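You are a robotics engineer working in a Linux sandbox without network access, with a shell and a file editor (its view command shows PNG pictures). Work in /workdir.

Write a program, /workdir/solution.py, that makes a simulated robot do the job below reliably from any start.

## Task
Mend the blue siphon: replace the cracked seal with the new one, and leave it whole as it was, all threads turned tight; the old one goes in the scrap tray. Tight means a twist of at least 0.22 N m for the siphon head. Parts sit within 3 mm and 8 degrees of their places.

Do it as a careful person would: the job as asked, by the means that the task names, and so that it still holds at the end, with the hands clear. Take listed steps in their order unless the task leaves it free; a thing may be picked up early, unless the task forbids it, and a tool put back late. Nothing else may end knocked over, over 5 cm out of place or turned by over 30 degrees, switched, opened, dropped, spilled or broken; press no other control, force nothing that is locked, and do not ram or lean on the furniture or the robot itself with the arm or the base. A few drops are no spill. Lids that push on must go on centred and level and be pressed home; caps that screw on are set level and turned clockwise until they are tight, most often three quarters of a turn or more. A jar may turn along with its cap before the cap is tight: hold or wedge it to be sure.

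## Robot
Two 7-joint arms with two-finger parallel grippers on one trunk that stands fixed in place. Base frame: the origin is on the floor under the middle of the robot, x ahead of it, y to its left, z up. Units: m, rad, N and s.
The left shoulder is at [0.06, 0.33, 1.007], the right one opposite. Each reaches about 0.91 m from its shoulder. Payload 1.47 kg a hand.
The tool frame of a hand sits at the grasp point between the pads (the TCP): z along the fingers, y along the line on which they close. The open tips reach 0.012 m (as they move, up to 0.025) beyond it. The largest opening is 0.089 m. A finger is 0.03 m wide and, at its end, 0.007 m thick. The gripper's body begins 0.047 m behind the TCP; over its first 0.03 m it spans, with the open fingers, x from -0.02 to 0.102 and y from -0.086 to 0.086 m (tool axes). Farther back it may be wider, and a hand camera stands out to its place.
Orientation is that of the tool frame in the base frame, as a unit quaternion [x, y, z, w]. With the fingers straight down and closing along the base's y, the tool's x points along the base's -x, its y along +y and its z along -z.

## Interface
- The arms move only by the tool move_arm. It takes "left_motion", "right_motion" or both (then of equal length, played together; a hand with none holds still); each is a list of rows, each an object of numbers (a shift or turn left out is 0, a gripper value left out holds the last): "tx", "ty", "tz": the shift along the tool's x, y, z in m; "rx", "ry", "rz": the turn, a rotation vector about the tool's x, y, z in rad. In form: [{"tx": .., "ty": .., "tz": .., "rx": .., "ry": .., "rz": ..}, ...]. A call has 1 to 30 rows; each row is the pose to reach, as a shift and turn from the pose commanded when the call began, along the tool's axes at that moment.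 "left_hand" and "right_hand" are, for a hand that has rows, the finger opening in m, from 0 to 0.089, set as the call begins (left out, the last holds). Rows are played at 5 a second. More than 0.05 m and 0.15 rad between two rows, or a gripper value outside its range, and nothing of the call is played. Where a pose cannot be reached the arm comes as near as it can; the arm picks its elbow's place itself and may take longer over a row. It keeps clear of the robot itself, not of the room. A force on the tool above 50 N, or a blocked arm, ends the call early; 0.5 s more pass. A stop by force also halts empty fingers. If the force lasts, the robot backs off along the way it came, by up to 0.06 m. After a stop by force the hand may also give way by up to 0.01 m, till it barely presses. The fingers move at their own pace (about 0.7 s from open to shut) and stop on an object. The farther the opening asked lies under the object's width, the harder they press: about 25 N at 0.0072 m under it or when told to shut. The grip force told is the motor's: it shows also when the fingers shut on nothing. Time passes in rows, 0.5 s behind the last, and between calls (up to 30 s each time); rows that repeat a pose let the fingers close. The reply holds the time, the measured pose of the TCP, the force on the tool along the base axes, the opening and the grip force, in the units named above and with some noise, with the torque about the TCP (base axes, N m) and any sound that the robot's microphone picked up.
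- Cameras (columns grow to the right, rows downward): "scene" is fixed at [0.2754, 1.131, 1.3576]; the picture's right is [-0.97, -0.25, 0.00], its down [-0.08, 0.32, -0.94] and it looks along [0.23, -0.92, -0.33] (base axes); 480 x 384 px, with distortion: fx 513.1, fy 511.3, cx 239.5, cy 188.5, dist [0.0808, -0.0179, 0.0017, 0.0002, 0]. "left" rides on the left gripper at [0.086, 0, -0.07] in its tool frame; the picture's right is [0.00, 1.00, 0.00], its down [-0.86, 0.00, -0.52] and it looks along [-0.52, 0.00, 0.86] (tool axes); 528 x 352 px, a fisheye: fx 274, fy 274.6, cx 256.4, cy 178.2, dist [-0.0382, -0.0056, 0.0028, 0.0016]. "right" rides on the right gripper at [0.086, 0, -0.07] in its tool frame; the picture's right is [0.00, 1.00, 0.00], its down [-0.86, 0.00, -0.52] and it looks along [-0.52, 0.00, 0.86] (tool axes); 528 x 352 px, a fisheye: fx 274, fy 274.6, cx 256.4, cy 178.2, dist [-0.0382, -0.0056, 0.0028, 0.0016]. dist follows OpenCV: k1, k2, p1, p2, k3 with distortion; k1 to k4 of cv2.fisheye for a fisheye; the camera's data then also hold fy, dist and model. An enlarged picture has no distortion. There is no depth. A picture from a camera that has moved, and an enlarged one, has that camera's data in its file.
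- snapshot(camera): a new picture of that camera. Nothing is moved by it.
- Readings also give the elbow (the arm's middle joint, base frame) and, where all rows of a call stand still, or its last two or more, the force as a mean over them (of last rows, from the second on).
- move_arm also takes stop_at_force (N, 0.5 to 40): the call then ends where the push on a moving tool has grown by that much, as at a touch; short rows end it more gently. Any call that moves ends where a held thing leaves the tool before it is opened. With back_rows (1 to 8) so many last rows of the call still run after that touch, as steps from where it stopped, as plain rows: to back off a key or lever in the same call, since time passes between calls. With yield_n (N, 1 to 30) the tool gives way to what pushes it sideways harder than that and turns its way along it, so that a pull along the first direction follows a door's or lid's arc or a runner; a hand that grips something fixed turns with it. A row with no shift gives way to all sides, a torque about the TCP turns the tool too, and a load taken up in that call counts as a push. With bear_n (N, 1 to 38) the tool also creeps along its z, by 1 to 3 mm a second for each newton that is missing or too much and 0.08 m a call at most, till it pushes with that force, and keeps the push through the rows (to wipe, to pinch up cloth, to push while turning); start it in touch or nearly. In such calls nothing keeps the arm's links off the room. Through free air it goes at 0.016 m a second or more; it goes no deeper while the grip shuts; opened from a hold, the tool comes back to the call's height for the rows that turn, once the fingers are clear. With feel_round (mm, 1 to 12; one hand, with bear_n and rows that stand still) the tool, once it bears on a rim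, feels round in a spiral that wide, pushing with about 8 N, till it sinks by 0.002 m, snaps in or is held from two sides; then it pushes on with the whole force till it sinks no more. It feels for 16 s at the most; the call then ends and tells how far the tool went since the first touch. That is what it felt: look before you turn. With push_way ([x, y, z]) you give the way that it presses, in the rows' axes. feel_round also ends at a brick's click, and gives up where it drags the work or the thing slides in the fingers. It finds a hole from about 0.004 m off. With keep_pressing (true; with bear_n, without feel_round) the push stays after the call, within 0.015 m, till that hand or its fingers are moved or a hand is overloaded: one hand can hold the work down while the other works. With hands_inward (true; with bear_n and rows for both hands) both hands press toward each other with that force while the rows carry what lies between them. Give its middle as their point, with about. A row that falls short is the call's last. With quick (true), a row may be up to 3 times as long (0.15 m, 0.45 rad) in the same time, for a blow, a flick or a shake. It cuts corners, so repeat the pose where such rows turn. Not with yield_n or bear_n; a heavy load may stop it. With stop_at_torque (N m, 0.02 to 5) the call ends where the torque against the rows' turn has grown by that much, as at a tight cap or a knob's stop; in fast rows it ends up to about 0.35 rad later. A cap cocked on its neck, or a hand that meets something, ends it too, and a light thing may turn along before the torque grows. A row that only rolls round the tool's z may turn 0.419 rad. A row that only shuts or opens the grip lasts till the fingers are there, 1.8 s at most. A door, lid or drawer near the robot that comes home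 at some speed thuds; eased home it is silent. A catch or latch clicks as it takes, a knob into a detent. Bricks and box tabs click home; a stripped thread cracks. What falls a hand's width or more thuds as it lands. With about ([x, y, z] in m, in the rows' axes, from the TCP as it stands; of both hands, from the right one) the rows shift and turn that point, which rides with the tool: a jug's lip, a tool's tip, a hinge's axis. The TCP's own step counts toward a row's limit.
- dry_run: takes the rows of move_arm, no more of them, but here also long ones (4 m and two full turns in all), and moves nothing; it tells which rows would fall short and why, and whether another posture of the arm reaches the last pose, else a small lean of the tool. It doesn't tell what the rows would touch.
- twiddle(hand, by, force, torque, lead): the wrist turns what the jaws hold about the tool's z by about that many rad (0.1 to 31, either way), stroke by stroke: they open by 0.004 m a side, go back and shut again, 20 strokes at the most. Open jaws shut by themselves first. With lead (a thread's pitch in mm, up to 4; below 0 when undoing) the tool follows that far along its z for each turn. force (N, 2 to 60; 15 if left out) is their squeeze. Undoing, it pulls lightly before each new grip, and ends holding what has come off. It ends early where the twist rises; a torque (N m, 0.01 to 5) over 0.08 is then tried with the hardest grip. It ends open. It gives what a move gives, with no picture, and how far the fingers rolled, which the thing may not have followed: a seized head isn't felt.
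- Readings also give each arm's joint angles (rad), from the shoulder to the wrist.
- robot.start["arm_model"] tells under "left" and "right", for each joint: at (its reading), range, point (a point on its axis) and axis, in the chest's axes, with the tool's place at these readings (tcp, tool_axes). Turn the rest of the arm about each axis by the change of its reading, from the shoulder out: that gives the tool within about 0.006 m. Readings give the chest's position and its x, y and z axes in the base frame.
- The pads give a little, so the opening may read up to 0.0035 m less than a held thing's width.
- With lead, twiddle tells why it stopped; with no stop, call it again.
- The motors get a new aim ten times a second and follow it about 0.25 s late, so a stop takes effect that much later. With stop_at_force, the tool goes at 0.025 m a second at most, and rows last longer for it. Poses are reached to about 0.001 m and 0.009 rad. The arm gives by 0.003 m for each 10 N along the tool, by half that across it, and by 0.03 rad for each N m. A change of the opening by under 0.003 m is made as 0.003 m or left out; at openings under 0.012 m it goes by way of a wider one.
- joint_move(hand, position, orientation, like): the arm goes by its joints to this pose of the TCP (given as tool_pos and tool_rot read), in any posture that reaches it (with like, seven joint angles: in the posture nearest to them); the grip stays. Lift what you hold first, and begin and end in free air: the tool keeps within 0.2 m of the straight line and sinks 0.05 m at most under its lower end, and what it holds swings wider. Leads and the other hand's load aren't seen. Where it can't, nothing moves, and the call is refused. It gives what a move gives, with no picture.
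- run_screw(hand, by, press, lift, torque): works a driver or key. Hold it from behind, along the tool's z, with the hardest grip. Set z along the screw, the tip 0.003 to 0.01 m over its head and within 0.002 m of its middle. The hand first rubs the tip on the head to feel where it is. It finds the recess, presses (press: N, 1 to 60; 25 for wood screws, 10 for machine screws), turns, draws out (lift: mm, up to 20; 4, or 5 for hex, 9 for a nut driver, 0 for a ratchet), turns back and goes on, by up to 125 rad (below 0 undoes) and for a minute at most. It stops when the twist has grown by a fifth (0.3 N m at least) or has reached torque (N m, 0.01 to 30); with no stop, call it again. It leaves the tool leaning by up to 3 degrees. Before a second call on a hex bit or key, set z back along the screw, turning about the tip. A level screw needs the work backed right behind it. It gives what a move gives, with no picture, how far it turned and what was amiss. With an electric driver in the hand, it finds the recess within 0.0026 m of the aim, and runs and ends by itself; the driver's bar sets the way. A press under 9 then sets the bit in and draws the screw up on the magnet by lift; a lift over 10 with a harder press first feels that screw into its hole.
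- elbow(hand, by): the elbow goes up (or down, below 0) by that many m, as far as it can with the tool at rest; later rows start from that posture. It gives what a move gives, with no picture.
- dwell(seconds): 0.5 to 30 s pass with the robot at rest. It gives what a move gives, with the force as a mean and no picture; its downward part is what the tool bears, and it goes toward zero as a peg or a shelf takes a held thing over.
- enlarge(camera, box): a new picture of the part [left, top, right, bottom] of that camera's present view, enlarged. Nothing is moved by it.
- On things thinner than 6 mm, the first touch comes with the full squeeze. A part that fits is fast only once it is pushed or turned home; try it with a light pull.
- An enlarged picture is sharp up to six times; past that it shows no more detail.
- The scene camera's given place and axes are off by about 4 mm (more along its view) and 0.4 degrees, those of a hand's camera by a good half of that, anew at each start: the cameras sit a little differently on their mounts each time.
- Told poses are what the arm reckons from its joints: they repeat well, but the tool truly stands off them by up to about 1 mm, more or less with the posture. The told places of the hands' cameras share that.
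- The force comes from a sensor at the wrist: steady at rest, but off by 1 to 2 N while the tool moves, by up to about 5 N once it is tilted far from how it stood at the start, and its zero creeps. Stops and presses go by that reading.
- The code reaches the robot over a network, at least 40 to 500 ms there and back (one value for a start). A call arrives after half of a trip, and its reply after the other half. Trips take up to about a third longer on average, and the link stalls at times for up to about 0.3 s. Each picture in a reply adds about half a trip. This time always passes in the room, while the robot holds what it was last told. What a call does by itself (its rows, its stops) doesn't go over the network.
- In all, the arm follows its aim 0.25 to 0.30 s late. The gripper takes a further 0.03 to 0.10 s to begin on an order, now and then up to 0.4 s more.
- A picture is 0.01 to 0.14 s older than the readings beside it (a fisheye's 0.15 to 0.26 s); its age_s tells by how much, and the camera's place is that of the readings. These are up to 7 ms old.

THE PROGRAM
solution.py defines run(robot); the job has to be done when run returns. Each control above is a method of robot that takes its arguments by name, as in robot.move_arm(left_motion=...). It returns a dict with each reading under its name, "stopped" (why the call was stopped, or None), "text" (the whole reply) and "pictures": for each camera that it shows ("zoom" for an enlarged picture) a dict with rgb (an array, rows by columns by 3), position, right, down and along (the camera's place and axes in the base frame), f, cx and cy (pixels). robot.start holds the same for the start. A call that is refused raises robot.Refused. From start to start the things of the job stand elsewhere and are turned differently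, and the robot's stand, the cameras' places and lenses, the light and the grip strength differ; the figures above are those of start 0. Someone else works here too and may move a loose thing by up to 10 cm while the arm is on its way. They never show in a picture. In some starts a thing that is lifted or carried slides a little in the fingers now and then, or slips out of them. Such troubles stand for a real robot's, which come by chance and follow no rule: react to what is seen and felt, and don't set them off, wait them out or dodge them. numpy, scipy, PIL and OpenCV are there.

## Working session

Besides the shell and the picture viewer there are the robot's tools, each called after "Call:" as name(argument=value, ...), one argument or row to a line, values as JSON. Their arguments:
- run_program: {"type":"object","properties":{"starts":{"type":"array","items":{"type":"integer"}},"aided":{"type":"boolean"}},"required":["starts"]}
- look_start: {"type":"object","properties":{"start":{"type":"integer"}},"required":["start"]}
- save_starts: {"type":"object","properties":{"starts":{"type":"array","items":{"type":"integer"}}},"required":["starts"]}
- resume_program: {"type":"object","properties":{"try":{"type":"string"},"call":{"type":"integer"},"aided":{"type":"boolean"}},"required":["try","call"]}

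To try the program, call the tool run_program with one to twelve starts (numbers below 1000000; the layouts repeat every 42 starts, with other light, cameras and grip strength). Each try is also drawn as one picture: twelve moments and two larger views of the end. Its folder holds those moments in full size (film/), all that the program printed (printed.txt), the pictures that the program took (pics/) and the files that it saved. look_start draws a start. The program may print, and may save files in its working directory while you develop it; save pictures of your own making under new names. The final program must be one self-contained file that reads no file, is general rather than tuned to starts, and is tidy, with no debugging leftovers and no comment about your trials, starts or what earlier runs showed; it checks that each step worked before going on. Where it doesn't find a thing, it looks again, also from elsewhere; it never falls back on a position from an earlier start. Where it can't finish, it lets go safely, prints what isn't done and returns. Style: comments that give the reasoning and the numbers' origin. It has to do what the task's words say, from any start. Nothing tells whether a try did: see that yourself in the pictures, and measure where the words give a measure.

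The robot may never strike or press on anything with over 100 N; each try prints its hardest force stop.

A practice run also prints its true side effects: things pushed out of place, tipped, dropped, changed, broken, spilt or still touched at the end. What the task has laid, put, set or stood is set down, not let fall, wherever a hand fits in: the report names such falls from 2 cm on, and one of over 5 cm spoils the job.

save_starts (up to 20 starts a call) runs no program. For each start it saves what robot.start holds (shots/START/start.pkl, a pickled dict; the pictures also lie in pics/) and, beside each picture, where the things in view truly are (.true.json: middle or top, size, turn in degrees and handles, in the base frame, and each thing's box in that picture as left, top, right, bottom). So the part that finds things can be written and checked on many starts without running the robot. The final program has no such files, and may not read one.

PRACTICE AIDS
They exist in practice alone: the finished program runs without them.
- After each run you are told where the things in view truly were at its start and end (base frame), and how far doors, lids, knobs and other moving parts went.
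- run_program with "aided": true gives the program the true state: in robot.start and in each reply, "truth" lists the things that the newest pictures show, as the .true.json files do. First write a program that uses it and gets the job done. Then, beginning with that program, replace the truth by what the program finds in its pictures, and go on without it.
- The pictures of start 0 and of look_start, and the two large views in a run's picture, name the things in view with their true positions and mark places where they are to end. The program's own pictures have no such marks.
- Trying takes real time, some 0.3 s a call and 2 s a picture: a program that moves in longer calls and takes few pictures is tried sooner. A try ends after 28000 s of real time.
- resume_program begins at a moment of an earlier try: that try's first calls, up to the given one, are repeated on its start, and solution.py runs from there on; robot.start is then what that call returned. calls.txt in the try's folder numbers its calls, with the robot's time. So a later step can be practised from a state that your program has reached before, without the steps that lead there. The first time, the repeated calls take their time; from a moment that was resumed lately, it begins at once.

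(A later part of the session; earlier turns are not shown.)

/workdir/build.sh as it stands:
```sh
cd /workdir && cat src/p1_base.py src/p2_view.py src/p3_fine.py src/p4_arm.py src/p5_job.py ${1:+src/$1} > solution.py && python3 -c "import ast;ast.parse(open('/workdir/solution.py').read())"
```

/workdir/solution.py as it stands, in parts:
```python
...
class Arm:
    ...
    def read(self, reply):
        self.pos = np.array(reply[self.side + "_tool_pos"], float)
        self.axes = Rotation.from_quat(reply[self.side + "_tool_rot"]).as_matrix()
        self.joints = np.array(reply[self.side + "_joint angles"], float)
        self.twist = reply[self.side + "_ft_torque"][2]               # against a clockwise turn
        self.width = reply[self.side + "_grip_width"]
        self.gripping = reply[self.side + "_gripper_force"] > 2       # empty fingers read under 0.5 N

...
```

Call:
run_program(
  starts=[1055,1056,1057,1058,1059,1060,1061,1062,1063,1064,1065,1066],
  aided=true,
)

```text
start 1055: the program ran to its end; ended at 209 s after 112 calls; force stops 0; side effects: ss head on the floor; picture: runs/078_start1055/film.png
truly, at the start (base frame, m): siphon flask middle [0.515, 0.063, 0.829], turned -113.0 degrees; new seal middle [0.661, -0.113, 0.753], turned -63.0 degrees; siphon head middle [0.515, 0.063, 0.938], turned -113.0 degrees; scrap top [0.658, 0.035, 0.744], turned 66.0 degrees
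truly, at the end (base frame, m): siphon flask middle [0.515, 0.063, 0.829], turned -113.0 degrees; new seal middle [0.661, -0.113, 0.753], turned -63.0 degrees; brass valve middle [0.515, 0.063, 0.935], turned -113.0 degrees; siphon head middle [0.07, -0.537, 0.025], turned -159.0 degrees; cracked seal middle [0.515, 0.063, 0.92], turned -113.0 degrees; scrap top [0.658, 0.035, 0.744], turned 66.0 degrees; grate bar middle [0.484, -0.33, 0.757], turned 0.0 degrees; firebrick middle [0.478, -0.483, 0.751], turned 0.0 degrees
drop 110 [0.07, -0.537, 0.025] 93 | seen 0
Stopped: floor or too long [0.07, -0.537, 0.025].
Not done: the cracked seal into the scrap tray; the new seal into the flask; the valve into the new seal; the head back on, tight.
rel 20.0 112

start 1056: the program ran to its end; ended at 682 s after 216 calls; force stops 0; side effects: none; picture: runs/078_start1056/film.png
truly, at the start (base frame, m): siphon flask middle [0.479, -0.048, 0.829], turned -84.0 degrees; new seal middle [0.498, -0.223, 0.753], turned -77.0 degrees; siphon head middle [0.479, -0.048, 0.938], turned -84.0 degrees; scrap top [0.685, -0.124, 0.744], turned -20.0 degrees; spares dish middle [0.498, -0.223, 0.746], turned -77.0 degrees; grate bar middle [0.484, -0.43, 0.757], turned 0.0 degrees; grate bar middle [0.52, -0.43, 0.757], turned 0.0 degrees; grate bar middle [0.556, -0.43, 0.757], turned 0.0 degrees
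truly, at the end (base frame, m): siphon flask middle [0.479, -0.048, 0.829], turned -83.0 degrees; new seal middle [0.498, -0.223, 0.753], turned -77.0 degrees; brass valve middle [0.479, -0.048, 0.935], turned -83.0 degrees; siphon head middle [0.808, -0.087, 0.775], turned 104.0 degrees; cracked seal middle [0.479, -0.048, 0.92], turned -83.0 degrees; scrap top [0.685, -0.122, 0.744], turned -20.0 degrees; grate bar middle [0.484, -0.43, 0.757], turned 0.0 degrees; grate bar middle [0.52, -0.43, 0.757], turned 0.0 degrees
drop 140 [0.797, -0.242, 0.765] 93 | seen 94
drop 213 [0.808, -0.087, 0.775] 0 | seen 0
Stopped: neither hand has the reach and the room to move the head.
Not done: the cracked seal into the scrap tray; the new seal into the flask; the valve into the new seal; the head back on, tight.
rel 6.0 216

start 1057: the program ran to its end; ended at 1060 s after 352 calls; force stops 0; side effects: none; picture: runs/078_start1057/film.png
truly, at the start (base frame, m): siphon flask middle [0.454, -0.025, 0.829], turned -114.0 degrees; new seal middle [0.389, -0.193, 0.753], turned -105.0 degrees; siphon head middle [0.453, -0.026, 0.938], turned -114.0 degrees; scrap top [0.59, 0.005, 0.744], turned -90.0 degrees
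truly, at the end (base frame, m): siphon flask middle [0.453, -0.026, 0.829], turned -115.0 degrees; new seal middle [0.389, -0.193, 0.753], turned -105.0 degrees; brass valve middle [0.453, -0.026, 0.935], turned -115.0 degrees; siphon head middle [0.452, -0.026, 0.947], turned -119.0 degrees; cracked seal middle [0.453, -0.025, 0.92], turned -115.0 degrees; scrap top [0.59, 0.005, 0.744], turned -90.0 degrees; grate bar middle [0.384, -0.43, 0.757], turned 0.0 degrees; grate bar middle [0.42, -0.43, 0.757], turned 0.0 degrees; grate bar middle [0.456, -0.43, 0.757], turned 0.0 degrees; grate bar middle [0.492, -0.43, 0.757], turned 0.0 degrees; firebrick middle [0.378, -0.583, 0.751], turned 0.0 degrees
drop 125 [0.491, -0.241, 0.765] 93 | seen 94
drop 230 [0.711, -0.046, 0.772] 142 | seen 142
drop 283 [0.547, -0.207, 0.765] 93 | seen 93
HEAD ON 344
Not done: the cracked seal into the scrap tray; the new seal into the flask; the valve into the new seal.
rel 10.0 352

start 1058: the program ran to its end; ended at 251 s after 113 calls; force stops 0; side effects: ss head on the floor; picture: runs/078_start1058/film.png
truly, at the start (base frame, m): siphon flask middle [0.562, 0.044, 0.829], turned -99.0 degrees; new seal middle [0.625, -0.095, 0.753], turned -107.0 degrees; siphon head middle [0.562, 0.043, 0.938], turned -99.0 degrees; scrap top [0.716, 0.032, 0.744], turned -80.0 degrees
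truly, at the end (base frame, m): siphon flask middle [0.561, 0.043, 0.829], turned -97.0 degrees; new seal middle [0.625, -0.095, 0.753], turned -107.0 degrees; brass valve middle [0.561, 0.043, 0.935], turned -97.0 degrees; siphon head middle [-0.348, -0.892, 0.025], turned -162.0 degrees; cracked seal middle [0.561, 0.043, 0.92], turned -97.0 degrees; scrap top [0.716, 0.032, 0.744], turned -80.0 degrees
drop 111 [-0.348, -0.892, 0.025] 93 | seen 0
Stopped: floor or too long [-0.348, -0.892, 0.025].
Not done: the cracked seal into the scrap tray; the new seal into the flask; the valve into the new seal; the head back on, tight.
rel 20.0 113

start 1059: the program ran to its end; ended at 608 s after 265 calls; force stops 0; side effects: none; picture: runs/078_start1059/film.png
truly, at the start (base frame, m): siphon flask middle [0.396, 0.012, 0.829], turned -113.0 degrees; new seal middle [0.399, -0.162, 0.753], turned -123.0 degrees; siphon head middle [0.396, 0.012, 0.938], turned -113.0 degrees; scrap top [0.554, -0.023, 0.744], turned -67.0 degrees
truly, at the end (base frame, m): siphon flask middle [0.397, 0.012, 0.829], turned -113.0 degrees; new seal middle [0.399, -0.162, 0.753], turned -123.0 degrees; brass valve middle [0.396, 0.012, 0.935], turned -113.0 degrees; siphon head middle [0.396, 0.011, 0.947], turned -117.0 degrees; cracked seal middle [0.396, 0.012, 0.92], turned -113.0 degrees; scrap top [0.554, -0.023, 0.744], turned -67.0 degrees; grate bar middle [0.384, -0.38, 0.757], turned 0.0 degrees; grate bar middle [0.42, -0.38, 0.757], turned 0.0 degrees; grate bar middle [0.456, -0.38, 0.757], turned 0.0 degrees; firebrick middle [0.378, -0.533, 0.751], turned 0.0 degrees; grate bar middle [0.492, -0.38, 0.757], turned 0.0 degrees; grate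 bar middle [0.528, -0.38, 0.757], turned 0.0 degrees
drop 148 [0.575, -0.327, 0.792] 103 | seen 103
drop 224 [0.544, -0.18, 0.775] 0 | seen 0
HEAD ON 258
Not done: the cracked seal into the scrap tray; the new seal into the flask; the valve into the new seal.
rel 20.0 265

start 1060: the program ran to its end; ended at 1190 s after 355 calls; force stops 0; side effects: none; picture: runs/078_start1060/film.png
truly, at the start (base frame, m): siphon flask middle [0.447, 0.154, 0.829], turned -60.0 degrees; new seal middle [0.533, -0.114, 0.753], turned -68.0 degrees; siphon head middle [0.447, 0.154, 0.938], turned -60.0 degrees; scrap top [0.59, 0.155, 0.744], turned -90.0 degrees; spares dish middle [0.533, -0.114, 0.746], turned -68.0 degrees
truly, at the end (base frame, m): siphon flask middle [0.446, 0.154, 0.829], turned -59.0 degrees; new seal middle [0.533, -0.152, 0.753], turned -75.0 degrees; brass valve middle [0.446, 0.155, 0.935], turned -59.0 degrees; siphon head middle [0.446, 0.153, 0.947], turned -65.0 degrees; cracked seal middle [0.446, 0.154, 0.92], turned -59.0 degrees; scrap top [0.59, 0.155, 0.744], turned -90.0 degrees; firebrick middle [0.378, -0.433, 0.751], turned 0.0 degrees; grate bar middle [0.384, -0.28, 0.757], turned 0.0 degrees; firebrick middle [0.378, -0.519, 0.751], turned 0.0 degrees; grate bar middle [0.42, -0.28, 0.757], turned 0.0 degrees; grate bar middle [0.456, -0.28, 0.757], turned 0.0 degrees; grate bar middle [0.492, -0.28, 0.757], turned 0.0 degrees
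drop 145 [0.634, -0.143, 0.768] 112 | seen 114
drop 252 [0.433, -0.068, 0.772] 142 | seen 141
drop 282 [0.482, -0.015, 0.765] 93 | seen 93
HEAD ON 348
Not done: the cracked seal into the scrap tray; the new seal into the flask; the valve into the new seal.
rel 14.0 355

start 1061: the program ran to its end; ended at 809 s after 300 calls; force stops 0; side effects: none; picture: runs/078_start1061/film.png
truly, at the start (base frame, m): siphon flask middle [0.597, 0.042, 0.829], turned -58.0 degrees; new seal middle [0.734, -0.078, 0.753], turned -121.0 degrees; siphon head middle [0.597, 0.042, 0.938], turned -58.0 degrees; scrap top [0.74, 0.155, 0.744], turned -90.0 degrees
truly, at the end (base frame, m): siphon flask middle [0.597, 0.042, 0.829], turned -59.0 degrees; new seal middle [0.738, -0.077, 0.753], turned -122.0 degrees; brass valve middle [0.597, 0.042, 0.935], turned -58.0 degrees; siphon head middle [0.597, 0.042, 0.947], turned -63.0 degrees; cracked seal middle [0.597, 0.042, 0.92], turned -58.0 degrees; scrap top [0.75, 0.154, 0.744], turned -93.0 degrees
drop 142 [0.675, 0.172, 0.773] 147 | seen 146
drop 218 [0.614, -0.126, 0.765] 93 | seen 93
HEAD ON 293
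Not done: the cracked seal into the scrap tray; the new seal into the flask; the valve into the new seal.
rel 27.0 300

start 1062: the program ran to its end; ended at 1083 s after 327 calls; force stops 0; side effects: none; picture: runs/078_start1062/film.png
truly, at the start (base frame, m): siphon flask middle [0.456, -0.127, 0.829], turned -110.0 degrees; new seal middle [0.53, -0.264, 0.753], turned -75.0 degrees; siphon head middle [0.456, -0.128, 0.938], turned -110.0 degrees; scrap top [0.615, -0.06, 0.744], turned 36.0 degrees; grate bar middle [0.434, -0.43, 0.757], turned 0.0 degrees; grate bar middle [0.47, -0.43, 0.757], turned 0.0 degrees; grate bar middle [0.506, -0.43, 0.757], turned 0.0 degrees; spares dish middle [0.53, -0.264, 0.746], turned -75.0 degrees; grate bar middle [0.542, -0.43, 0.757], turned 0.0 degrees; grate bar middle [0.578, -0.43, 0.757], turned 0.0 degrees; bar rest middle [0.56, -0.43, 0.746], turned -90.0 degrees
truly, at the end (base frame, m): siphon flask middle [0.455, -0.128, 0.829], turned -108.0 degrees; new seal middle [0.515, -0.252, 0.753], turned -73.0 degrees; brass valve middle [0.455, -0.128, 0.935], turned -108.0 degrees; siphon head middle [0.455, -0.128, 0.947], turned -115.0 degrees; cracked seal middle [0.455, -0.128, 0.92], turned -108.0 degrees; scrap top [0.615, -0.06, 0.744], turned 36.0 degrees; grate bar middle [0.434, -0.43, 0.757], turned 0.0 degrees; grate bar middle [0.469, -0.43, 0.757], turned 1.0 degrees; grate bar middle [0.5, -0.436, 0.757], turned 8.0 degrees
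drop 128 [0.734, -0.336, 0.768] 110 | seen 110
drop 224 [0.549, -0.264, 0.776] 142 | seen 141
HEAD ON 319
Not done: the cracked seal into the scrap tray; the new seal into the flask; the valve into the new seal.
rel 5.0 327

start 1063: the program ran to its end; ended at 898 s after 310 calls; force stops 0; side effects: none; picture: runs/078_start1063/film.png
truly, at the start (base frame, m): siphon flask middle [0.501, 0.158, 0.829], turned -84.0 degrees; new seal middle [0.49, -0.067, 0.753], turned -88.0 degrees; siphon head middle [0.501, 0.157, 0.938], turned -84.0 degrees; scrap top [0.64, 0.155, 0.744], turned -90.0 degrees
truly, at the end (base frame, m): siphon flask middle [0.499, 0.158, 0.829], turned -84.0 degrees; new seal middle [0.483, -0.069, 0.753], turned -93.0 degrees; brass valve middle [0.499, 0.157, 0.935], turned -84.0 degrees; siphon head middle [0.499, 0.158, 0.947], turned -89.0 degrees; cracked seal middle [0.499, 0.157, 0.92], turned -83.0 degrees; scrap top [0.654, 0.164, 0.744], turned -86.0 degrees; firebrick middle [0.428, -0.433, 0.751], turned 0.0 degrees; grate bar middle [0.434, -0.28, 0.757], turned 0.0 degrees; firebrick middle [0.428, -0.519, 0.751], turned 0.0 degrees; grate bar middle [0.47, -0.28, 0.757], turned 0.0 degrees
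drop 112 [0.501, 0.158, 0.947] 0 | seen 0
drop 147 [0.554, -0.081, 0.765] 93 | seen 94
drop 213 [0.576, 0.104, 0.765] 91 | seen 89
HEAD ON 303
Not done: the cracked seal into the scrap tray; the new seal into the flask; the valve into the new seal.
rel 21.0 310

start 1064: the program ran to its end; ended at 640 s after 218 calls; force stops 0; side effects: ss head on the floor; picture: runs/078_start1064/film.png
truly, at the start (base frame, m): siphon flask middle [0.55, 0.139, 0.829], turned -70.0 degrees; new seal middle [0.509, -0.058, 0.753], turned -72.0 degrees; siphon head middle [0.55, 0.138, 0.938], turned -70.0 degrees; scrap top [0.686, 0.103, 0.744], turned -106.0 degrees
truly, at the end (base frame, m): siphon flask middle [0.549, 0.139, 0.829], turned -69.0 degrees; new seal middle [0.511, -0.048, 0.753], turned -59.0 degrees; brass valve middle [0.549, 0.139, 0.935], turned -68.0 degrees; siphon head middle [0.709, -0.238, 0.025], turned -177.0 degrees; cracked seal middle [0.549, 0.139, 0.92], turned -69.0 degrees; scrap top [0.686, 0.103, 0.744], turned -106.0 degrees; firebrick middle [0.478, -0.383, 0.751], turned 0.0 degrees; firebrick middle [0.478, -0.469, 0.751], turned 0.0 degrees
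drop 124 [0.505, -0.083, 0.78] 161 | seen 157
drop 216 [0.709, -0.238, 0.025] 93 | seen 0
Stopped: floor or too long [0.709, -0.238, 0.025].
Not done: the cracked seal into the scrap tray; the new seal into the flask; the valve into the new seal; the head back on, tight.
rel 10.0 218

start 1065: the program ran to its end; ended at 705 s after 270 calls; force stops 0; side effects: none; picture: runs/078_start1065/film.png
truly, at the start (base frame, m): siphon flask middle [0.382, -0.073, 0.829], turned -93.0 degrees; new seal middle [0.377, -0.184, 0.753], turned -86.0 degrees; siphon head middle [0.382, -0.073, 0.938], turned -93.0 degrees; scrap top [0.532, -0.065, 0.744], turned 28.0 degrees; spares dish middle [0.377, -0.184, 0.746], turned -86.0 degrees; grate bar middle [0.384, -0.38, 0.757], turned 0.0 degrees; scrap tray middle [0.532, -0.065, 0.754], turned 28.0 degrees
truly, at the end (base frame, m): siphon flask middle [0.383, -0.073, 0.829], turned -92.0 degrees; new seal middle [0.377, -0.184, 0.753], turned -86.0 degrees; brass valve middle [0.384, -0.073, 0.935], turned -92.0 degrees; siphon head middle [0.383, -0.073, 0.947], turned -99.0 degrees; cracked seal middle [0.384, -0.073, 0.92], turned -93.0 degrees; scrap top [0.532, -0.065, 0.744], turned 28.0 degrees; grate bar middle [0.384, -0.38, 0.757], turned 0.0 degrees; grate bar middle [0.42, -0.38, 0.757], turned 0.0 degrees; grate bar middle [0.456, -0.38, 0.757], turned 0.0 degrees; firebrick middle [0.378, -0.533, 0.751], turned 0.0 degrees; grate bar middle [0.492, -0.381, 0.757], turned 0.0 degrees; grate bar middle [0.528, -0.38, 0.757], turned 0.0 degrees
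drop 124 [0.615, -0.227, 0.771] 141 | seen 141
drop 201 [0.581, -0.211, 0.765] 93 | seen 93
HEAD ON 262
Not done: the cracked seal into the scrap tray; the new seal into the flask; the valve into the new seal.
rel 6.0 270

start 1066: the program ran to its end; ended at 429 s after 203 calls; force stops 0; side effects: ss head on the floor; ss head was dropped, not set down; picture: runs/078_start1066/film.png
truly, at the start (base frame, m): siphon flask middle [0.42, 0.042, 0.829], turned -61.0 degrees; new seal middle [0.553, -0.085, 0.753], turned -91.0 degrees; siphon head middle [0.42, 0.042, 0.938], turned -61.0 degrees; scrap top [0.575, 0.052, 0.744], turned -72.0 degrees; grate bar middle [0.384, -0.28, 0.757], turned 0.0 degrees; grate bar middle [0.42, -0.28, 0.757], turned 0.0 degrees; grate bar middle [0.456, -0.28, 0.757], turned 0.0 degrees; spares dish middle [0.553, -0.085, 0.746], turned -91.0 degrees; grate bar middle [0.492, -0.28, 0.757], turned 0.0 degrees; grate bar middle [0.528, -0.28, 0.757], turned 0.0 degrees; bar rest middle [0.51, -0.28, 0.746], turned -90.0 degrees; grate bar middle [0.564, -0.28, 0.757], turned 0.0 degrees; scrap tray middle [0.575, 0.052, 0.754], turned -72.0 degrees
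truly, at the end (base frame, m): siphon flask middle [0.417, 0.047, 0.829], turned -60.0 degrees; new seal middle [0.553, -0.085, 0.753], turned -91.0 degrees; brass valve middle [0.418, 0.047, 0.935], turned -64.0 degrees; siphon head middle [0.246, 0.853, 0.025], turned 155.0 degrees; cracked seal middle [0.417, 0.047, 0.92], turned -63.0 degrees; scrap top [0.575, 0.052, 0.744], turned -72.0 degrees; firebrick middle [0.378, -0.433, 0.751], turned 0.0 degrees; grate bar middle [0.384, -0.28, 0.757], turned 0.0 degrees; firebrick middle [0.378, -0.519, 0.751], turned 0.0 degrees; grate bar middle [0.42, -0.28, 0.757], turned 0.0 degrees; grate bar middle [0.456, -0.28, 0.757], turned 0.0 degrees; grate bar middle [0.492, -0.28, 0.757], turned 0.0 degrees
drop 120 [0.419, 0.045, 0.947] 0 | seen 0
drop 156 [0.459, -0.135, 0.765] 93 | seen 94
drop 201 [0.246, 0.853, 0.025] 93 | seen 0
Stopped: floor or too long [0.246, 0.853, 0.025].
Not done: the cracked seal into the scrap tray; the new seal into the flask; the valve into the new seal; the head back on, tight.
rel 29.0 203
```

```bash
cd /workdir; for s in 1057 1060 1066 1056; do echo "== $s"; awk '$1>=118' runs/078_start$s/log.txt | grep -v " look \| scan \|set_head_on\|move head" | cut -c1-190; done
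```

```text
== 1057
125 recover -> None
125 best_plan head table -> (15, 'head', 'table', 'right', -268, -25)
137 take right head  -> True
144 lower right  -> 1.20
164 take right head  -> True
165 === drop head [ 533.6 -156.8  961.4]
166   ! right  [('heard', 'thud')]
230 recover -> None
230 best_plan head table -> (49, 'head', 'table', 'right', -234, 0)
243 take right head  -> True
248 lower right  -> 19.50
260 best_plan head table -> (13, 'head', 'table', 'right', -89, -25)
271   ! right stopped in row 4 (right hand): the held thing left the tool; the commanded pose is now the measured one []
283 recover -> None
283 best_plan head table -> (13, 'head', 'table', 'right', -90, -25)
294 take right head  -> True
300 lower right  -> 0.50
320 take right head  -> True
337 watch_load -> -0.80
342 lower right  -> 6.00
342   tap 6.00
343   ! right stopped in row 3 (right hand): it sank and bears again, or is held from two sides; the commanded pose is now the measured one [('the right tool went since the first touch', [0.
343   tap 0.20
346 leave_head -> 1075
352 calls 352
== 1060
145 recover -> None
145 best_plan head table -> (48, 'head', 'table', 'right', -241, 0)
158 take right head  -> True
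163 lower right  -> 0.20
176 best_plan head table -> (13, 'head', 'table', 'right', -283, -25)
188 take right head  -> True
194 lower right  -> 2.90
208 calibrate right head   -> [array([-0.3,  0.8, -2.1]), array([-0.9,  0. , -1.1])]
215 untwist right [-2.5  0.8  2.7  2.1 -0.4  1.8  2.4] -> [-0.3 -0.7  0.   2.2  0.   1.7  1.9] [0.  0.5 0.2]
229 take left head  -> True
230 === drop head [518.2  17.1 939.3]
231   ! left  [('heard', 'thud')]
252 recover -> None
252 best_plan head table -> (47, 'head', 'table', 'left', 37, 0)
265   ! left stopped in row 4 (left hand): the held thing left the tool; the commanded pose is now the measured one []
282 recover -> None
282 best_plan head table -> (14, 'head', 'table', 'left', 44, -25)
293 take left head  -> True
300 lower left  -> 2.50
302   ! left  [('left hand out of reach, approached as far as the arm can', "row 3 (row 3: the arm would meet the robot's body; short by 0.008 m and 0.0 rad)")]
324 take left head  -> True
342 watch_load -> -0.20
347 lower left  -> 0.30
347   tap 0.30
350 leave_head -> 1075
355 calls 355
== 1066
120 recover -> None
120 best_plan head table -> (0, 'head', 'table', 'left', 191, 0)
131 take left head  -> True
133 === drop head [ 418.2  -35.6 1019.5]
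134   ! left  [('heard', 'thud')]
156 recover -> None
156 best_plan head table -> (14, 'head', 'table', 'left', 214, -25)
168 take left head  -> True
174 lower left  -> 1.00
195 take left head  -> True
196 === drop head [405.3 -85.2 938.6]
197   ! left  [('heard', 'thud, thud, thud')]
198   ! left  [('heard', 'thud, thud')]
201 Traceback (most recent call last):
  File "solution.py", line 1803, in mend
    self.step()
    ~~~~~~~~~^^
  File "solution.py", line 2003, in step
         ~~~~~~~~~~~~~~~~^^
  File "solution.py", line 1900, in g
    res = f(self, *a, **k)
    self.hold_flask(self.starting_yaw(turner.skew())[0])
    ~~~~~~~~~~~~~~~^^^^^^^^^^^^^^^^^^^^^^^^^^^^^^^^^^^^^
  File "solution.py", line 1599, in hold_flask
    self.find_flask(self.turner, look_yaw)
    ~~~~~~~~~~~~~~~^^^^^^^^^^^^^^^^^^^^^^^
  File "solution.py", line 1222, in find_flask
    lie = self.find(arm, thing, yaw)
  File "solution.py", line 1205, in find
    lie = self.measure(arm, thing, guess, yaw)
  File "solution.py", line 1145, in measure
    view, lie = self.look(arm, thing, guess, poses[0])
                ~~~~~~~~~^^^^^^^^^^^^^^^^^^^^^^^^^^^^^
  File "solution.py", line 1883, in look
    view, lie = _look(self, arm, thing, guess, pose); r = self.robot
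                ~~~~~^^^^^^^^^^^^^^^^^^^^^^^^^^^^^^^
  File "solution.py", line 1107, in look
    self.travel(arm, pose)
    ~~~~~~~~~~~^^^^^^^^^^^
  File "solution.py", line 1027, in travel
    stopped = self.cross(arm, goal)
  File "solution.py", line 1019, in cross
    stopped = arm.go(leg, step=0.025 if arm.load else 0.04)
  File "solution.py", line 757, in go
    stopped = self.play(poses[first:first + size], opening if first == 0 else None, **options)
  File "solution.py", line 1972, in play
    _play(self, poses[k:k + 1], self.width + 0.003)
    ~~~~~^^^^^^^^^^^^^^^^^^^^^^^^^^^^^^^^^^^^^^^^^^
  File "solution.py", line 745, in play
    raise Dropped(f"the {self.load.name} has slipped out of the fingers")
<run_path>.Dropped: the head has slipped out of the fingers
During handling of the above exception, another exception occurred:
Traceback (most recent call last):
  File "solution.py", line 1410, in recover
    self.check(arm, part)
    ~~~~~~~~~~^^^^^^^^^^^
  File "solution.py", line 1556, in check
    lie = self.find(arm, part, yaw)
  File "solution.py", line 1204, in find
    for guess in self.guesses(arm, thing, yaw):
                 ~~~~~~~~~~~~^^^^^^^^^^^^^^^^^
  File "solution.py", line 2010, in guesses
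    if t[2] < 0.6 or self.robot.n > 520: raise Unfinished(f"floor or too long {t}")
                                         ^^^^^^^^^^^^^^^^^^^^^^^^^^^^^^^^^^^^^^^^^^
<run_path>.Unfinished: floor or too long [0.246, 0.853, 0.025]
During handling of the above exception, another exception occurred:
Traceback (most recent call last):
  File "solution.py", line 1947, in mend
    try: _mend(self)
         ~~~~~^^^^^^
  File "solution.py", line 1805, in mend
    self.recover()
    ~~~~~~~~~~~~^^
  File "solution.py", line 1992, in recover
    try: _recover(self)
         ~~~~~~~~^^^^^^
  File "solution.py", line 1900, in g
    res = f(self, *a, **k)
  File "solution.py", line 1413, in recover
    self.check(self.other(arm), part)
    ~~~~~~~~~~^^^^^^^^^^^^^^^^^^^^^^^
  File "solution.py", line 1556, in check
    lie = self.find(arm, part, yaw)
  File "solution.py", line 1204, in find
    for guess in self.guesses(arm, thing, yaw):
                 ~~~~~~~~~~~~^^^^^^^^^^^^^^^^^
  File "solution.py", line 2010, in guesses
    if t[2] < 0.6 or self.robot.n > 520: raise Unfinished(f"floor or too long {t}")
                                         ^^^^^^^^^^^^^^^^^^^^^^^^^^^^^^^^^^^^^^^^^^
<run_path>.Unfinished: floor or too long [0.246, 0.853, 0.025]
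201 calls 201
== 1056
140 recover -> None
140 best_plan head table -> (168, 'head', 'table', 'right', -198, 50)
152 take right head  -> True
157 lower right  -> -2.60
177 take right head  -> True
178 === drop head [ 628.5 -295.7  983.4]
179   ! right  [('heard', 'thud')]
213 recover -> None
213 Traceback (most recent call last):
  File "solution.py", line 1947, in mend
    try: _mend(self)
         ~~~~~^^^^^^
  File "solution.py", line 1803, in mend
    self.step()
    ~~~~~~~~~^^
  File "solution.py", line 2003, in step
         ~~~~~~~~~~~~~~~~^^
  File "solution.py", line 1900, in g
    res = f(self, *a, **k)
    self.move(HEAD, "table")
    ~~~~~~~~~^^^^^^^^^^^^^^^
  File "solution.py", line 1900, in g
    res = f(self, *a, **k)
  File "solution.py", line 1565, in move
    plan = self.best_plan(part, goal)
  File "solution.py", line 1900, in g
    res = f(self, *a, **k)
  File "solution.py", line 1324, in best_plan
    raise Unfinished(f"neither hand has the reach and the room to move the {part.name}")
<run_path>.Unfinished: neither hand has the reach and the room to move the head
213 calls 213
```

```bash
cd /workdir && awk '$1>=243 && $1<=272' runs/078_start1057/moves.txt | cut -c1-130; echo; awk '$1>=260 && $1<=266' runs/078_start1060/moves.txt | cut -c1-130; echo;  awk '$1>=100 && $1<=108' runs/078_start1063/moves.txt | cut -c1-130; awk '$1>=166 && $1<=283' runs/078_start1057/log.txt | cut -c1-200
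```

```text
243 t757.0 r n4 [0.6996, -0.0331, 0.8558] yaw 126.3 tilt -0.1 F[0.0, -0.1, 0.0] T[0.04, 0.02, 0.01] w0.0512 17.1 q[0.613, 1.072, -
244 t758.5 r n3 [0.6962, -0.0345, 0.906] yaw 126.1 tilt 0.3 F[0.4, 0.3, -0.8] T[-0.05, 0.06, 0.01] w0.0512 16.9 q[0.592, 1.044, -0
245 t763.0 r n19 [0.5363, -0.219, 0.9054] yaw -89.1 tilt 20.0 F[0.3, 0.4, -0.4] T[-0.1, 0.04, 0.04] w0.0512 16.8 q[0.354, 0.124, -
246 t764.5 r n4 [0.5368, -0.219, 0.8433] yaw -88.9 tilt 49.0 F[0.1, 0.3, -0.3] T[-0.14, 0.02, 0.03] w0.0504 14.6 q[0.169, 0.374, -
247 t766.8 r n8 [0.5366, -0.2197, 0.8035] yaw -88.9 tilt 49.0 F[0.1, 0.5, -0.2] T[-0.15, 0.01, 0.02] w0.0504 16.7 q[0.15, 0.466, -
248 t768.4 r n5 [0.5366, -0.2195, 0.7982] yaw -88.9 tilt 48.9 F[0.1, 0.1, -0.2] T[-0.12, 0.01, 0.03] w0.0504 16.2 q[0.147, 0.476, 
249 t770.3 r n4 [0.5365, -0.2196, 0.7982] yaw -88.9 tilt 48.9 F[0.2, 0.3, 0.6] T[-0.1, 0.01, 0.04] w0.076 0.0 q[0.147, 0.476, -0.2
250 t772.4 r n7 [0.5374, -0.2651, 0.8377] yaw -88.9 tilt 48.9 F[-0.1, 0.2, 0.6] T[-0.09, 0.0, 0.0] w0.076 0.0 q[0.086, 0.41, -0.31
251 t774.1 r n4 [0.5377, -0.2647, 0.8378] yaw -89.1 tilt 20.0 F[0.3, 0.5, 0.7] T[-0.1, 0.04, 0.03] w0.076 0.0 q[0.354, 0.255, -0.3
252 t775.5 r n3 [0.5368, -0.2462, 0.8571] yaw -88.7 tilt 0.1 F[0.2, 0.4, 0.6] T[-0.05, 0.03, 0.01] w0.076 0.0 q[0.565, 0.206, -0.4
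255 t797.2 r n12 [0.5911, -0.1912, 0.8574] yaw 1.3 tilt 0.0 F[0.3, 0.2, 0.5] T[-0.01, 0.04, 0.02] w0.076 0.1 q[0.398, 0.387, -0.15
258 t817.1 r n12 [0.5406, -0.2393, 0.8285] yaw -88.9 tilt 0.2 F[0.3, 0.0, 0.6] T[0.0, 0.06, 0.01] w0.076 0.1 q[0.588, 0.281, -0.41
261 t837.1 r n1 [0.5397, -0.2397, 0.8286] yaw -89.1 tilt 0.2 F[0.4, 0.1, 0.5] T[0.0, 0.07, 0.01] w0.076 0.1 q[0.59, 0.279, -0.414,
264 t856.6 r n4 [0.5401, -0.2196, 0.8446] yaw -89.0 tilt -25.1 F[0.6, -0.1, 0.1] T[0.03, 0.08, -0.02] w0.076 0.1 q[0.887, 0.393, -
267 t860.7 r n9 [0.539, -0.2185, 0.8033] yaw -89.1 tilt -25.2 F[0.2, 0.0, 0.5] T[0.05, 0.02, 0.01] w0.076 0.0 q[0.857, 0.478, -0.5
268 t862.4 r n5 [0.5403, -0.2199, 0.7834] yaw -89.0 tilt -25.2 F[0.1, -0.1, 0.3] T[0.04, 0.02, 0.01] w0.076 0.0 q[0.84, 0.522, -0.
269 t864.0 r n4 [0.5398, -0.2192, 0.7835] yaw -89.0 tilt -25.2 F[-0.1, -0.1, 0.2] T[0.05, 0.01, 0.02] w0.0504 17.2 q[0.841, 0.52, 
270 t865.7 r n5 [0.5395, -0.2192, 0.7954] yaw -89.0 tilt -25.2 F[0.2, 0.2, -0.6] T[-0.02, 0.03, 0.0] w0.0499 17.2 q[0.846, 0.492, 
271 t867.2 r n4 [0.5395, -0.2192, 0.8283] yaw -89.0 tilt -25.2 F[0.2, -0.1, 0.4] T[0.05, 0.04, 0.0] w0.0473 0.0 q[0.857, 0.422, -0
272 t869.1 r n6 [0.5396, -0.2188, 0.8788] yaw -88.9 tilt -25.1 F[0.5, -0.2, 0.2] T[0.06, 0.06, -0.01] w0.0473 0.1 q[0.867, 0.33, -

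261 t920.7 l n8 [0.4453, -0.0582, 0.8305] yaw 37.4 tilt -0.1 F[0.5, 0.4, -0.5] T[-0.09, 0.08, -0.01] w0.0755 0.1 q[1.251, 0.475, -
262 t922.7 l n5 [0.4448, -0.0579, 0.8106] yaw 37.4 tilt -0.1 F[0.6, 0.4, -0.4] T[-0.08, 0.08, -0.01] w0.0755 0.0 q[1.236, 0.506, -
263 t924.8 l n4 [0.4449, -0.0579, 0.811] yaw 37.4 tilt -0.1 F[0.7, 0.3, -0.3] T[-0.07, 0.1, -0.01] w0.0515 17.9 q[1.236, 0.504, -0
264 t926.8 l n5 [0.4459, -0.0577, 0.8231] yaw 37.4 tilt -0.1 F[0.4, 0.4, -1.3] T[-0.06, 0.05, -0.02] w0.0515 18.2 q[1.237, 0.483, 
265 t928.8 l n4 [0.4453, -0.0574, 0.8561] yaw 37.6 tilt 0.3 F[0.5, 0.4, -1.0] T[-0.08, 0.07, -0.01] w0.0475 0.0 q[1.241, 0.424, -0
266 t931.0 l n6 [0.4456, -0.0573, 0.9061] yaw 37.5 tilt 0.3 F[0.5, 0.4, -0.4] T[-0.08, 0.07, -0.02] w0.0475 0.1 q[1.243, 0.351, -0

100 t212.2 r n4 [0.4587, -0.0393, 0.965] yaw 77.8 tilt -90.0 F[3.3, 1.4, -0.4] T[0.06, 0.0, 0.5] w0.0753 0.0 q[-0.237, 0.115, 0.42
101 t216.5 r n13 [0.3106, -0.4009, 1.1503] yaw 54.9 tilt -0.1 F[-0.3, 0.2, 0.4] T[-0.02, -0.04, 0.01] w0.0756 0.1 q[-0.716, -0.709
102 t218.1 l n4 [0.5008, 0.1584, 0.9559] yaw -43.8 tilt -0.3 F[1.0, -0.6, 0.0] T[-0.08, 0.01, 0.0] w0.0489 17.5 q[2.332, -0.052, -
103 t219.9 l n5 [0.5006, 0.1588, 0.9678] yaw -43.8 tilt -0.3 F[0.2, 0.4, -0.8] T[-0.07, 0.03, -0.01] w0.0489 17.5 q[2.316, -0.024,
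104 t221.7 l n4 [0.5005, 0.1584, 1.0011] yaw -43.8 tilt -0.2 F[0.2, 0.4, 0.1] T[-0.06, 0.02, 0.0] w0.0459 0.1 q[2.283, 0.038, -1.9
105 t223.8 l n6 [0.5007, 0.1585, 1.0511] yaw -43.8 tilt -0.2 F[-0.1, 0.4, 0.6] T[-0.05, -0.01, 0.0] w0.0459 0.1 q[2.244, 0.082, -1
106 t225.8 l n4 [0.5008, 0.1586, 1.0512] yaw -43.8 tilt -0.1 F[0.1, 0.4, 0.0] T[-0.07, 0.02, 0.0] w0.0759 0.1 q[2.244, 0.08, -1.91
107 t227.0 l n2 [0.5401, 0.1205, 1.029] yaw -43.8 tilt -0.1 F[0.1, 0.3, 0.4] T[-0.07, -0.01, -0.01] w0.0759 0.1 q[2.543, -0.337, -
108 t228.6 l n3 [0.5399, 0.1208, 1.1297] yaw -43.7 tilt -0.1 F[-0.1, 0.4, 0.3] T[-0.08, 0.0, 0.0] w0.0759 0.1 q[2.662, -0.382, -1.
166   ! right  [('heard', 'thud')]
171 look r head NONE ([0.711, -0.046, 0.772], 142)
174 look r head NONE ([0.711, -0.046, 0.772], 142)
177 scan right head    -> [array([621. , -52.1, 740. ])]
180 look r head NONE ([0.711, -0.046, 0.772], 142)
183 look r head NONE ([0.711, -0.046, 0.772], 142)
186 scan right head    -> []
190 scan right head    -> [array([608. , -20.3, 744. ]), array([434.1, -81.9, 744. ]), array([444. , -56.2, 740. ])]
193 look r head NONE ([0.711, -0.046, 0.772], 142)
196 look r head NONE ([0.711, -0.046, 0.772], 142)
201 look r head NONE ([0.711, -0.046, 0.772], 142)
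206 look r head NONE ([0.711, -0.046, 0.772], 142)
211 look r head NONE ([0.711, -0.046, 0.772], 142)
216 look r head NONE ([0.711, -0.046, 0.772], 142)
220 scan right head    -> [array([717.3, -57.4, 740. ]), array([ 757.8, -272.6,  744. ]), array([671.7, -39. , 740. ])]
223 look r head yaw -88 [709.5 -44.9 774.5] y -156.9 lean 141 q [0.0] dguess [-20.9  30.   61.8] err [-1.5  1.1  2.5] 29.00 142
226 look r head yaw -178 [709.6 -44.8 774. ] y -157.4 lean 142 q [0.2] dguess [-20.7  29.8  61.5] err [-1.4  1.2  2. ] 29.00 142
230 look r head yaw -98 [709.5 -44.8 773.9] y -156.4 lean 142 q [0.24] dguess [0.2 0.3 0.7] err [-1.5  1.2  1.9] 29.00 142
230 recover -> None
230 best_plan head table -> (49, 'head', 'table', 'right', -234, 0)
235 look r head yaw -234 [709.2 -45.  773.6] y -156.7 lean 142 q [0.12] dguess [-0.1 -0.1  1.2] err [-1.8  1.   1.6] 29.00 142
243 take right head  -> True
248 lower right  -> 19.50
254 look r head yaw -89 [ 539.5 -201.3  767. ] y -79.4 lean 93 q [0.12] dguess [  4.1 -44.2  29. ] err [-0.5 -0.3  2. ] -179.00 93
257 look r head yaw 1 [ 539.5 -201.4  766.7] y -78.0 lean 94 q [0.14] dguess [  4.1 -44.3  28.9] err [-0.5 -0.4  1.7] -179.00 93
260 look r head yaw -89 [ 539.6 -201.6  766.2] y -76.1 lean 94 q [0.11] dguess [-0.4 -0.2  1.5] err [-0.4 -0.6  1.2] -179.00 93
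260 move head table -> None
260 set_head_on -> False
260 best_plan head table -> (13, 'head', 'table', 'right', -89, -25)
263 look r head yaw -89 [ 539.6 -201.7  766.4] y -77.0 lean 94 q [0.12] dguess [-0.1  0.1  1. ] err [-0.4 -0.7  1.4] -179.00 93
271   ! right stopped in row 4 (right hand): the held thing left the tool; the commanded pose is now the measured one []
276 look r head yaw -89 [ 547.  -207.6  766.7] y -81.2 lean 93 q [0.13] dguess [  7.6 -29.1  28.5] err [-0.  -0.6  1.7] 179.00 93
279 look r head yaw -179 [ 547.3 -207.4  766.8] y -81.1 lean 93 q [0.14] dguess [  7.9 -28.9  28.7] err [ 0.3 -0.4  1.8] 179.00 93
283 look r head yaw -39 [ 547.3 -207.2  766.5] y -80.7 lean 93 q [0.26] dguess [0.1 0.  1. ] err [ 0.3 -0.2  1.5] 179.00 93
283 recover -> None
283 best_plan head table -> (13, 'head', 'table', 'right', -90, -25)
```

```bash
cd /workdir && sh build.sh && awk 'length>120{print FILENAME": "FNR}' solution.py; wc -l solution.py; python3 -m pyflakes solution.py 2>&1 | head; python3 - <<'E'
import ast,re,collections
s=open('/workdir/solution.py').read(); t=ast.parse(s)
names=[n.name for n in ast.walk(t) if isinstance(n,(ast.FunctionDef,ast.ClassDef))]+[x.id for n in t.body if isinstance(n,ast.Assign) for y in n.targets for x in ast.walk(y) if isinstance(x,ast.Name)]
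print('unused:',[n for n in names if len(re.findall(r'\b'+n+r'\b',s))<2])
print([l for l in s.split('\n') if re.search(r'trial|start \d|runs? \d|earlier|debug|truth|open\(|print\(',l)])
E
cp solution.py old/solution_clean_v6.py; cp -r src old/src_v6; sed -n '/^class Patch/,/^def extent/p' solution.py
```

```text
1841 solution.py
python3.13: No module named pyflakes
unused: ['run']
['        print(f"Stopped: {trouble}.")', '    print("Not done: " + "; ".join(left) + "." if left else "The siphon is mended.")']
class Patch:
    """The tones that a view shows around a point, laid on the level plane through that point."""

    def __init__(self, view, tones, centre, half, cell):
        self.eye, self.level, self.cell = view.position, centre[2], cell
        grid = square(centre, half, cell).transpose(1, 0, 2)
        self.corner = grid[0, 0]
        blur = max(0.5 * cell * view.picture["f"] / np.linalg.norm(centre - self.eye), 0.8)
        # 4 % of full brightness is added so that the grain in dark places doesn't count.
        logs = cv2.GaussianBlur(np.log(view.rgb.astype(np.float32) / 255 + 0.04), (0, 0), blur)
        logs = view.sample(at(grid, self.level), logs, np.nan)
        self.images = {tone: np.min([logs @ np.float32(form[:3]) + form[3] for form in TONES[tone]], axis=0)
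                       for tone in tones}

    def flat(self, points):
        rays = points - self.eye
        return (self.eye[:2] + rays[..., :2] / rays[..., 2:] * (self.level - self.eye[2]) - self.corner) / self.cell

    def outline(self, pieces, lie, spacing):
        """Points on the pieces' common outline, their outward directions in the patch, and their weights.

        Lower edges weigh less: seen at a glancing angle, the wall above them mirrors what lies around it.
        """
        rings = []
        for piece in pieces:
            solid = lie.place(piece)
            flat = self.flat(solid).astype(np.float32)
            hull = cv2.convexHull(flat, returnPoints=False)[:, 0]
            sides = np.roll(flat[hull], -1, axis=0) - flat[hull]
            lengths = np.linalg.norm(sides, axis=1)
            outward = sides[:, ::-1] * [1, -1] / lengths[:, None]
            rings.append((solid[np.r_[hull, hull[0]]], flat[hull], outward, lengths, solid[:, 2].mean()))
        found = []
        for ring, _, outward, lengths, level in rings:
            marks = np.r_[0, np.cumsum(lengths)]
            along = np.arange(spacing / 2 / self.cell, marks[-1], spacing / self.cell)
            points = np.stack([np.interp(along, marks, values) for values in ring.T], axis=1)
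            normals = outward[np.searchsorted(marks, along) - 1]
            beyond = self.flat(points) + normals * 0.0005 / self.cell
            # A point is outside a convex piece if it is outside any one of its sides.
            free = np.all([(beyond @ ways.T > (corners * ways).sum(axis=1)).any(axis=1)
                           for _, corners, ways, *_ in rings], axis=0)
            found.append((points[free], normals[free], np.where(points[free, 2] > level - 0.005, 1.0, 0.25)))
        return map(np.concatenate, zip(*found))


def extent(shape, lie):
```

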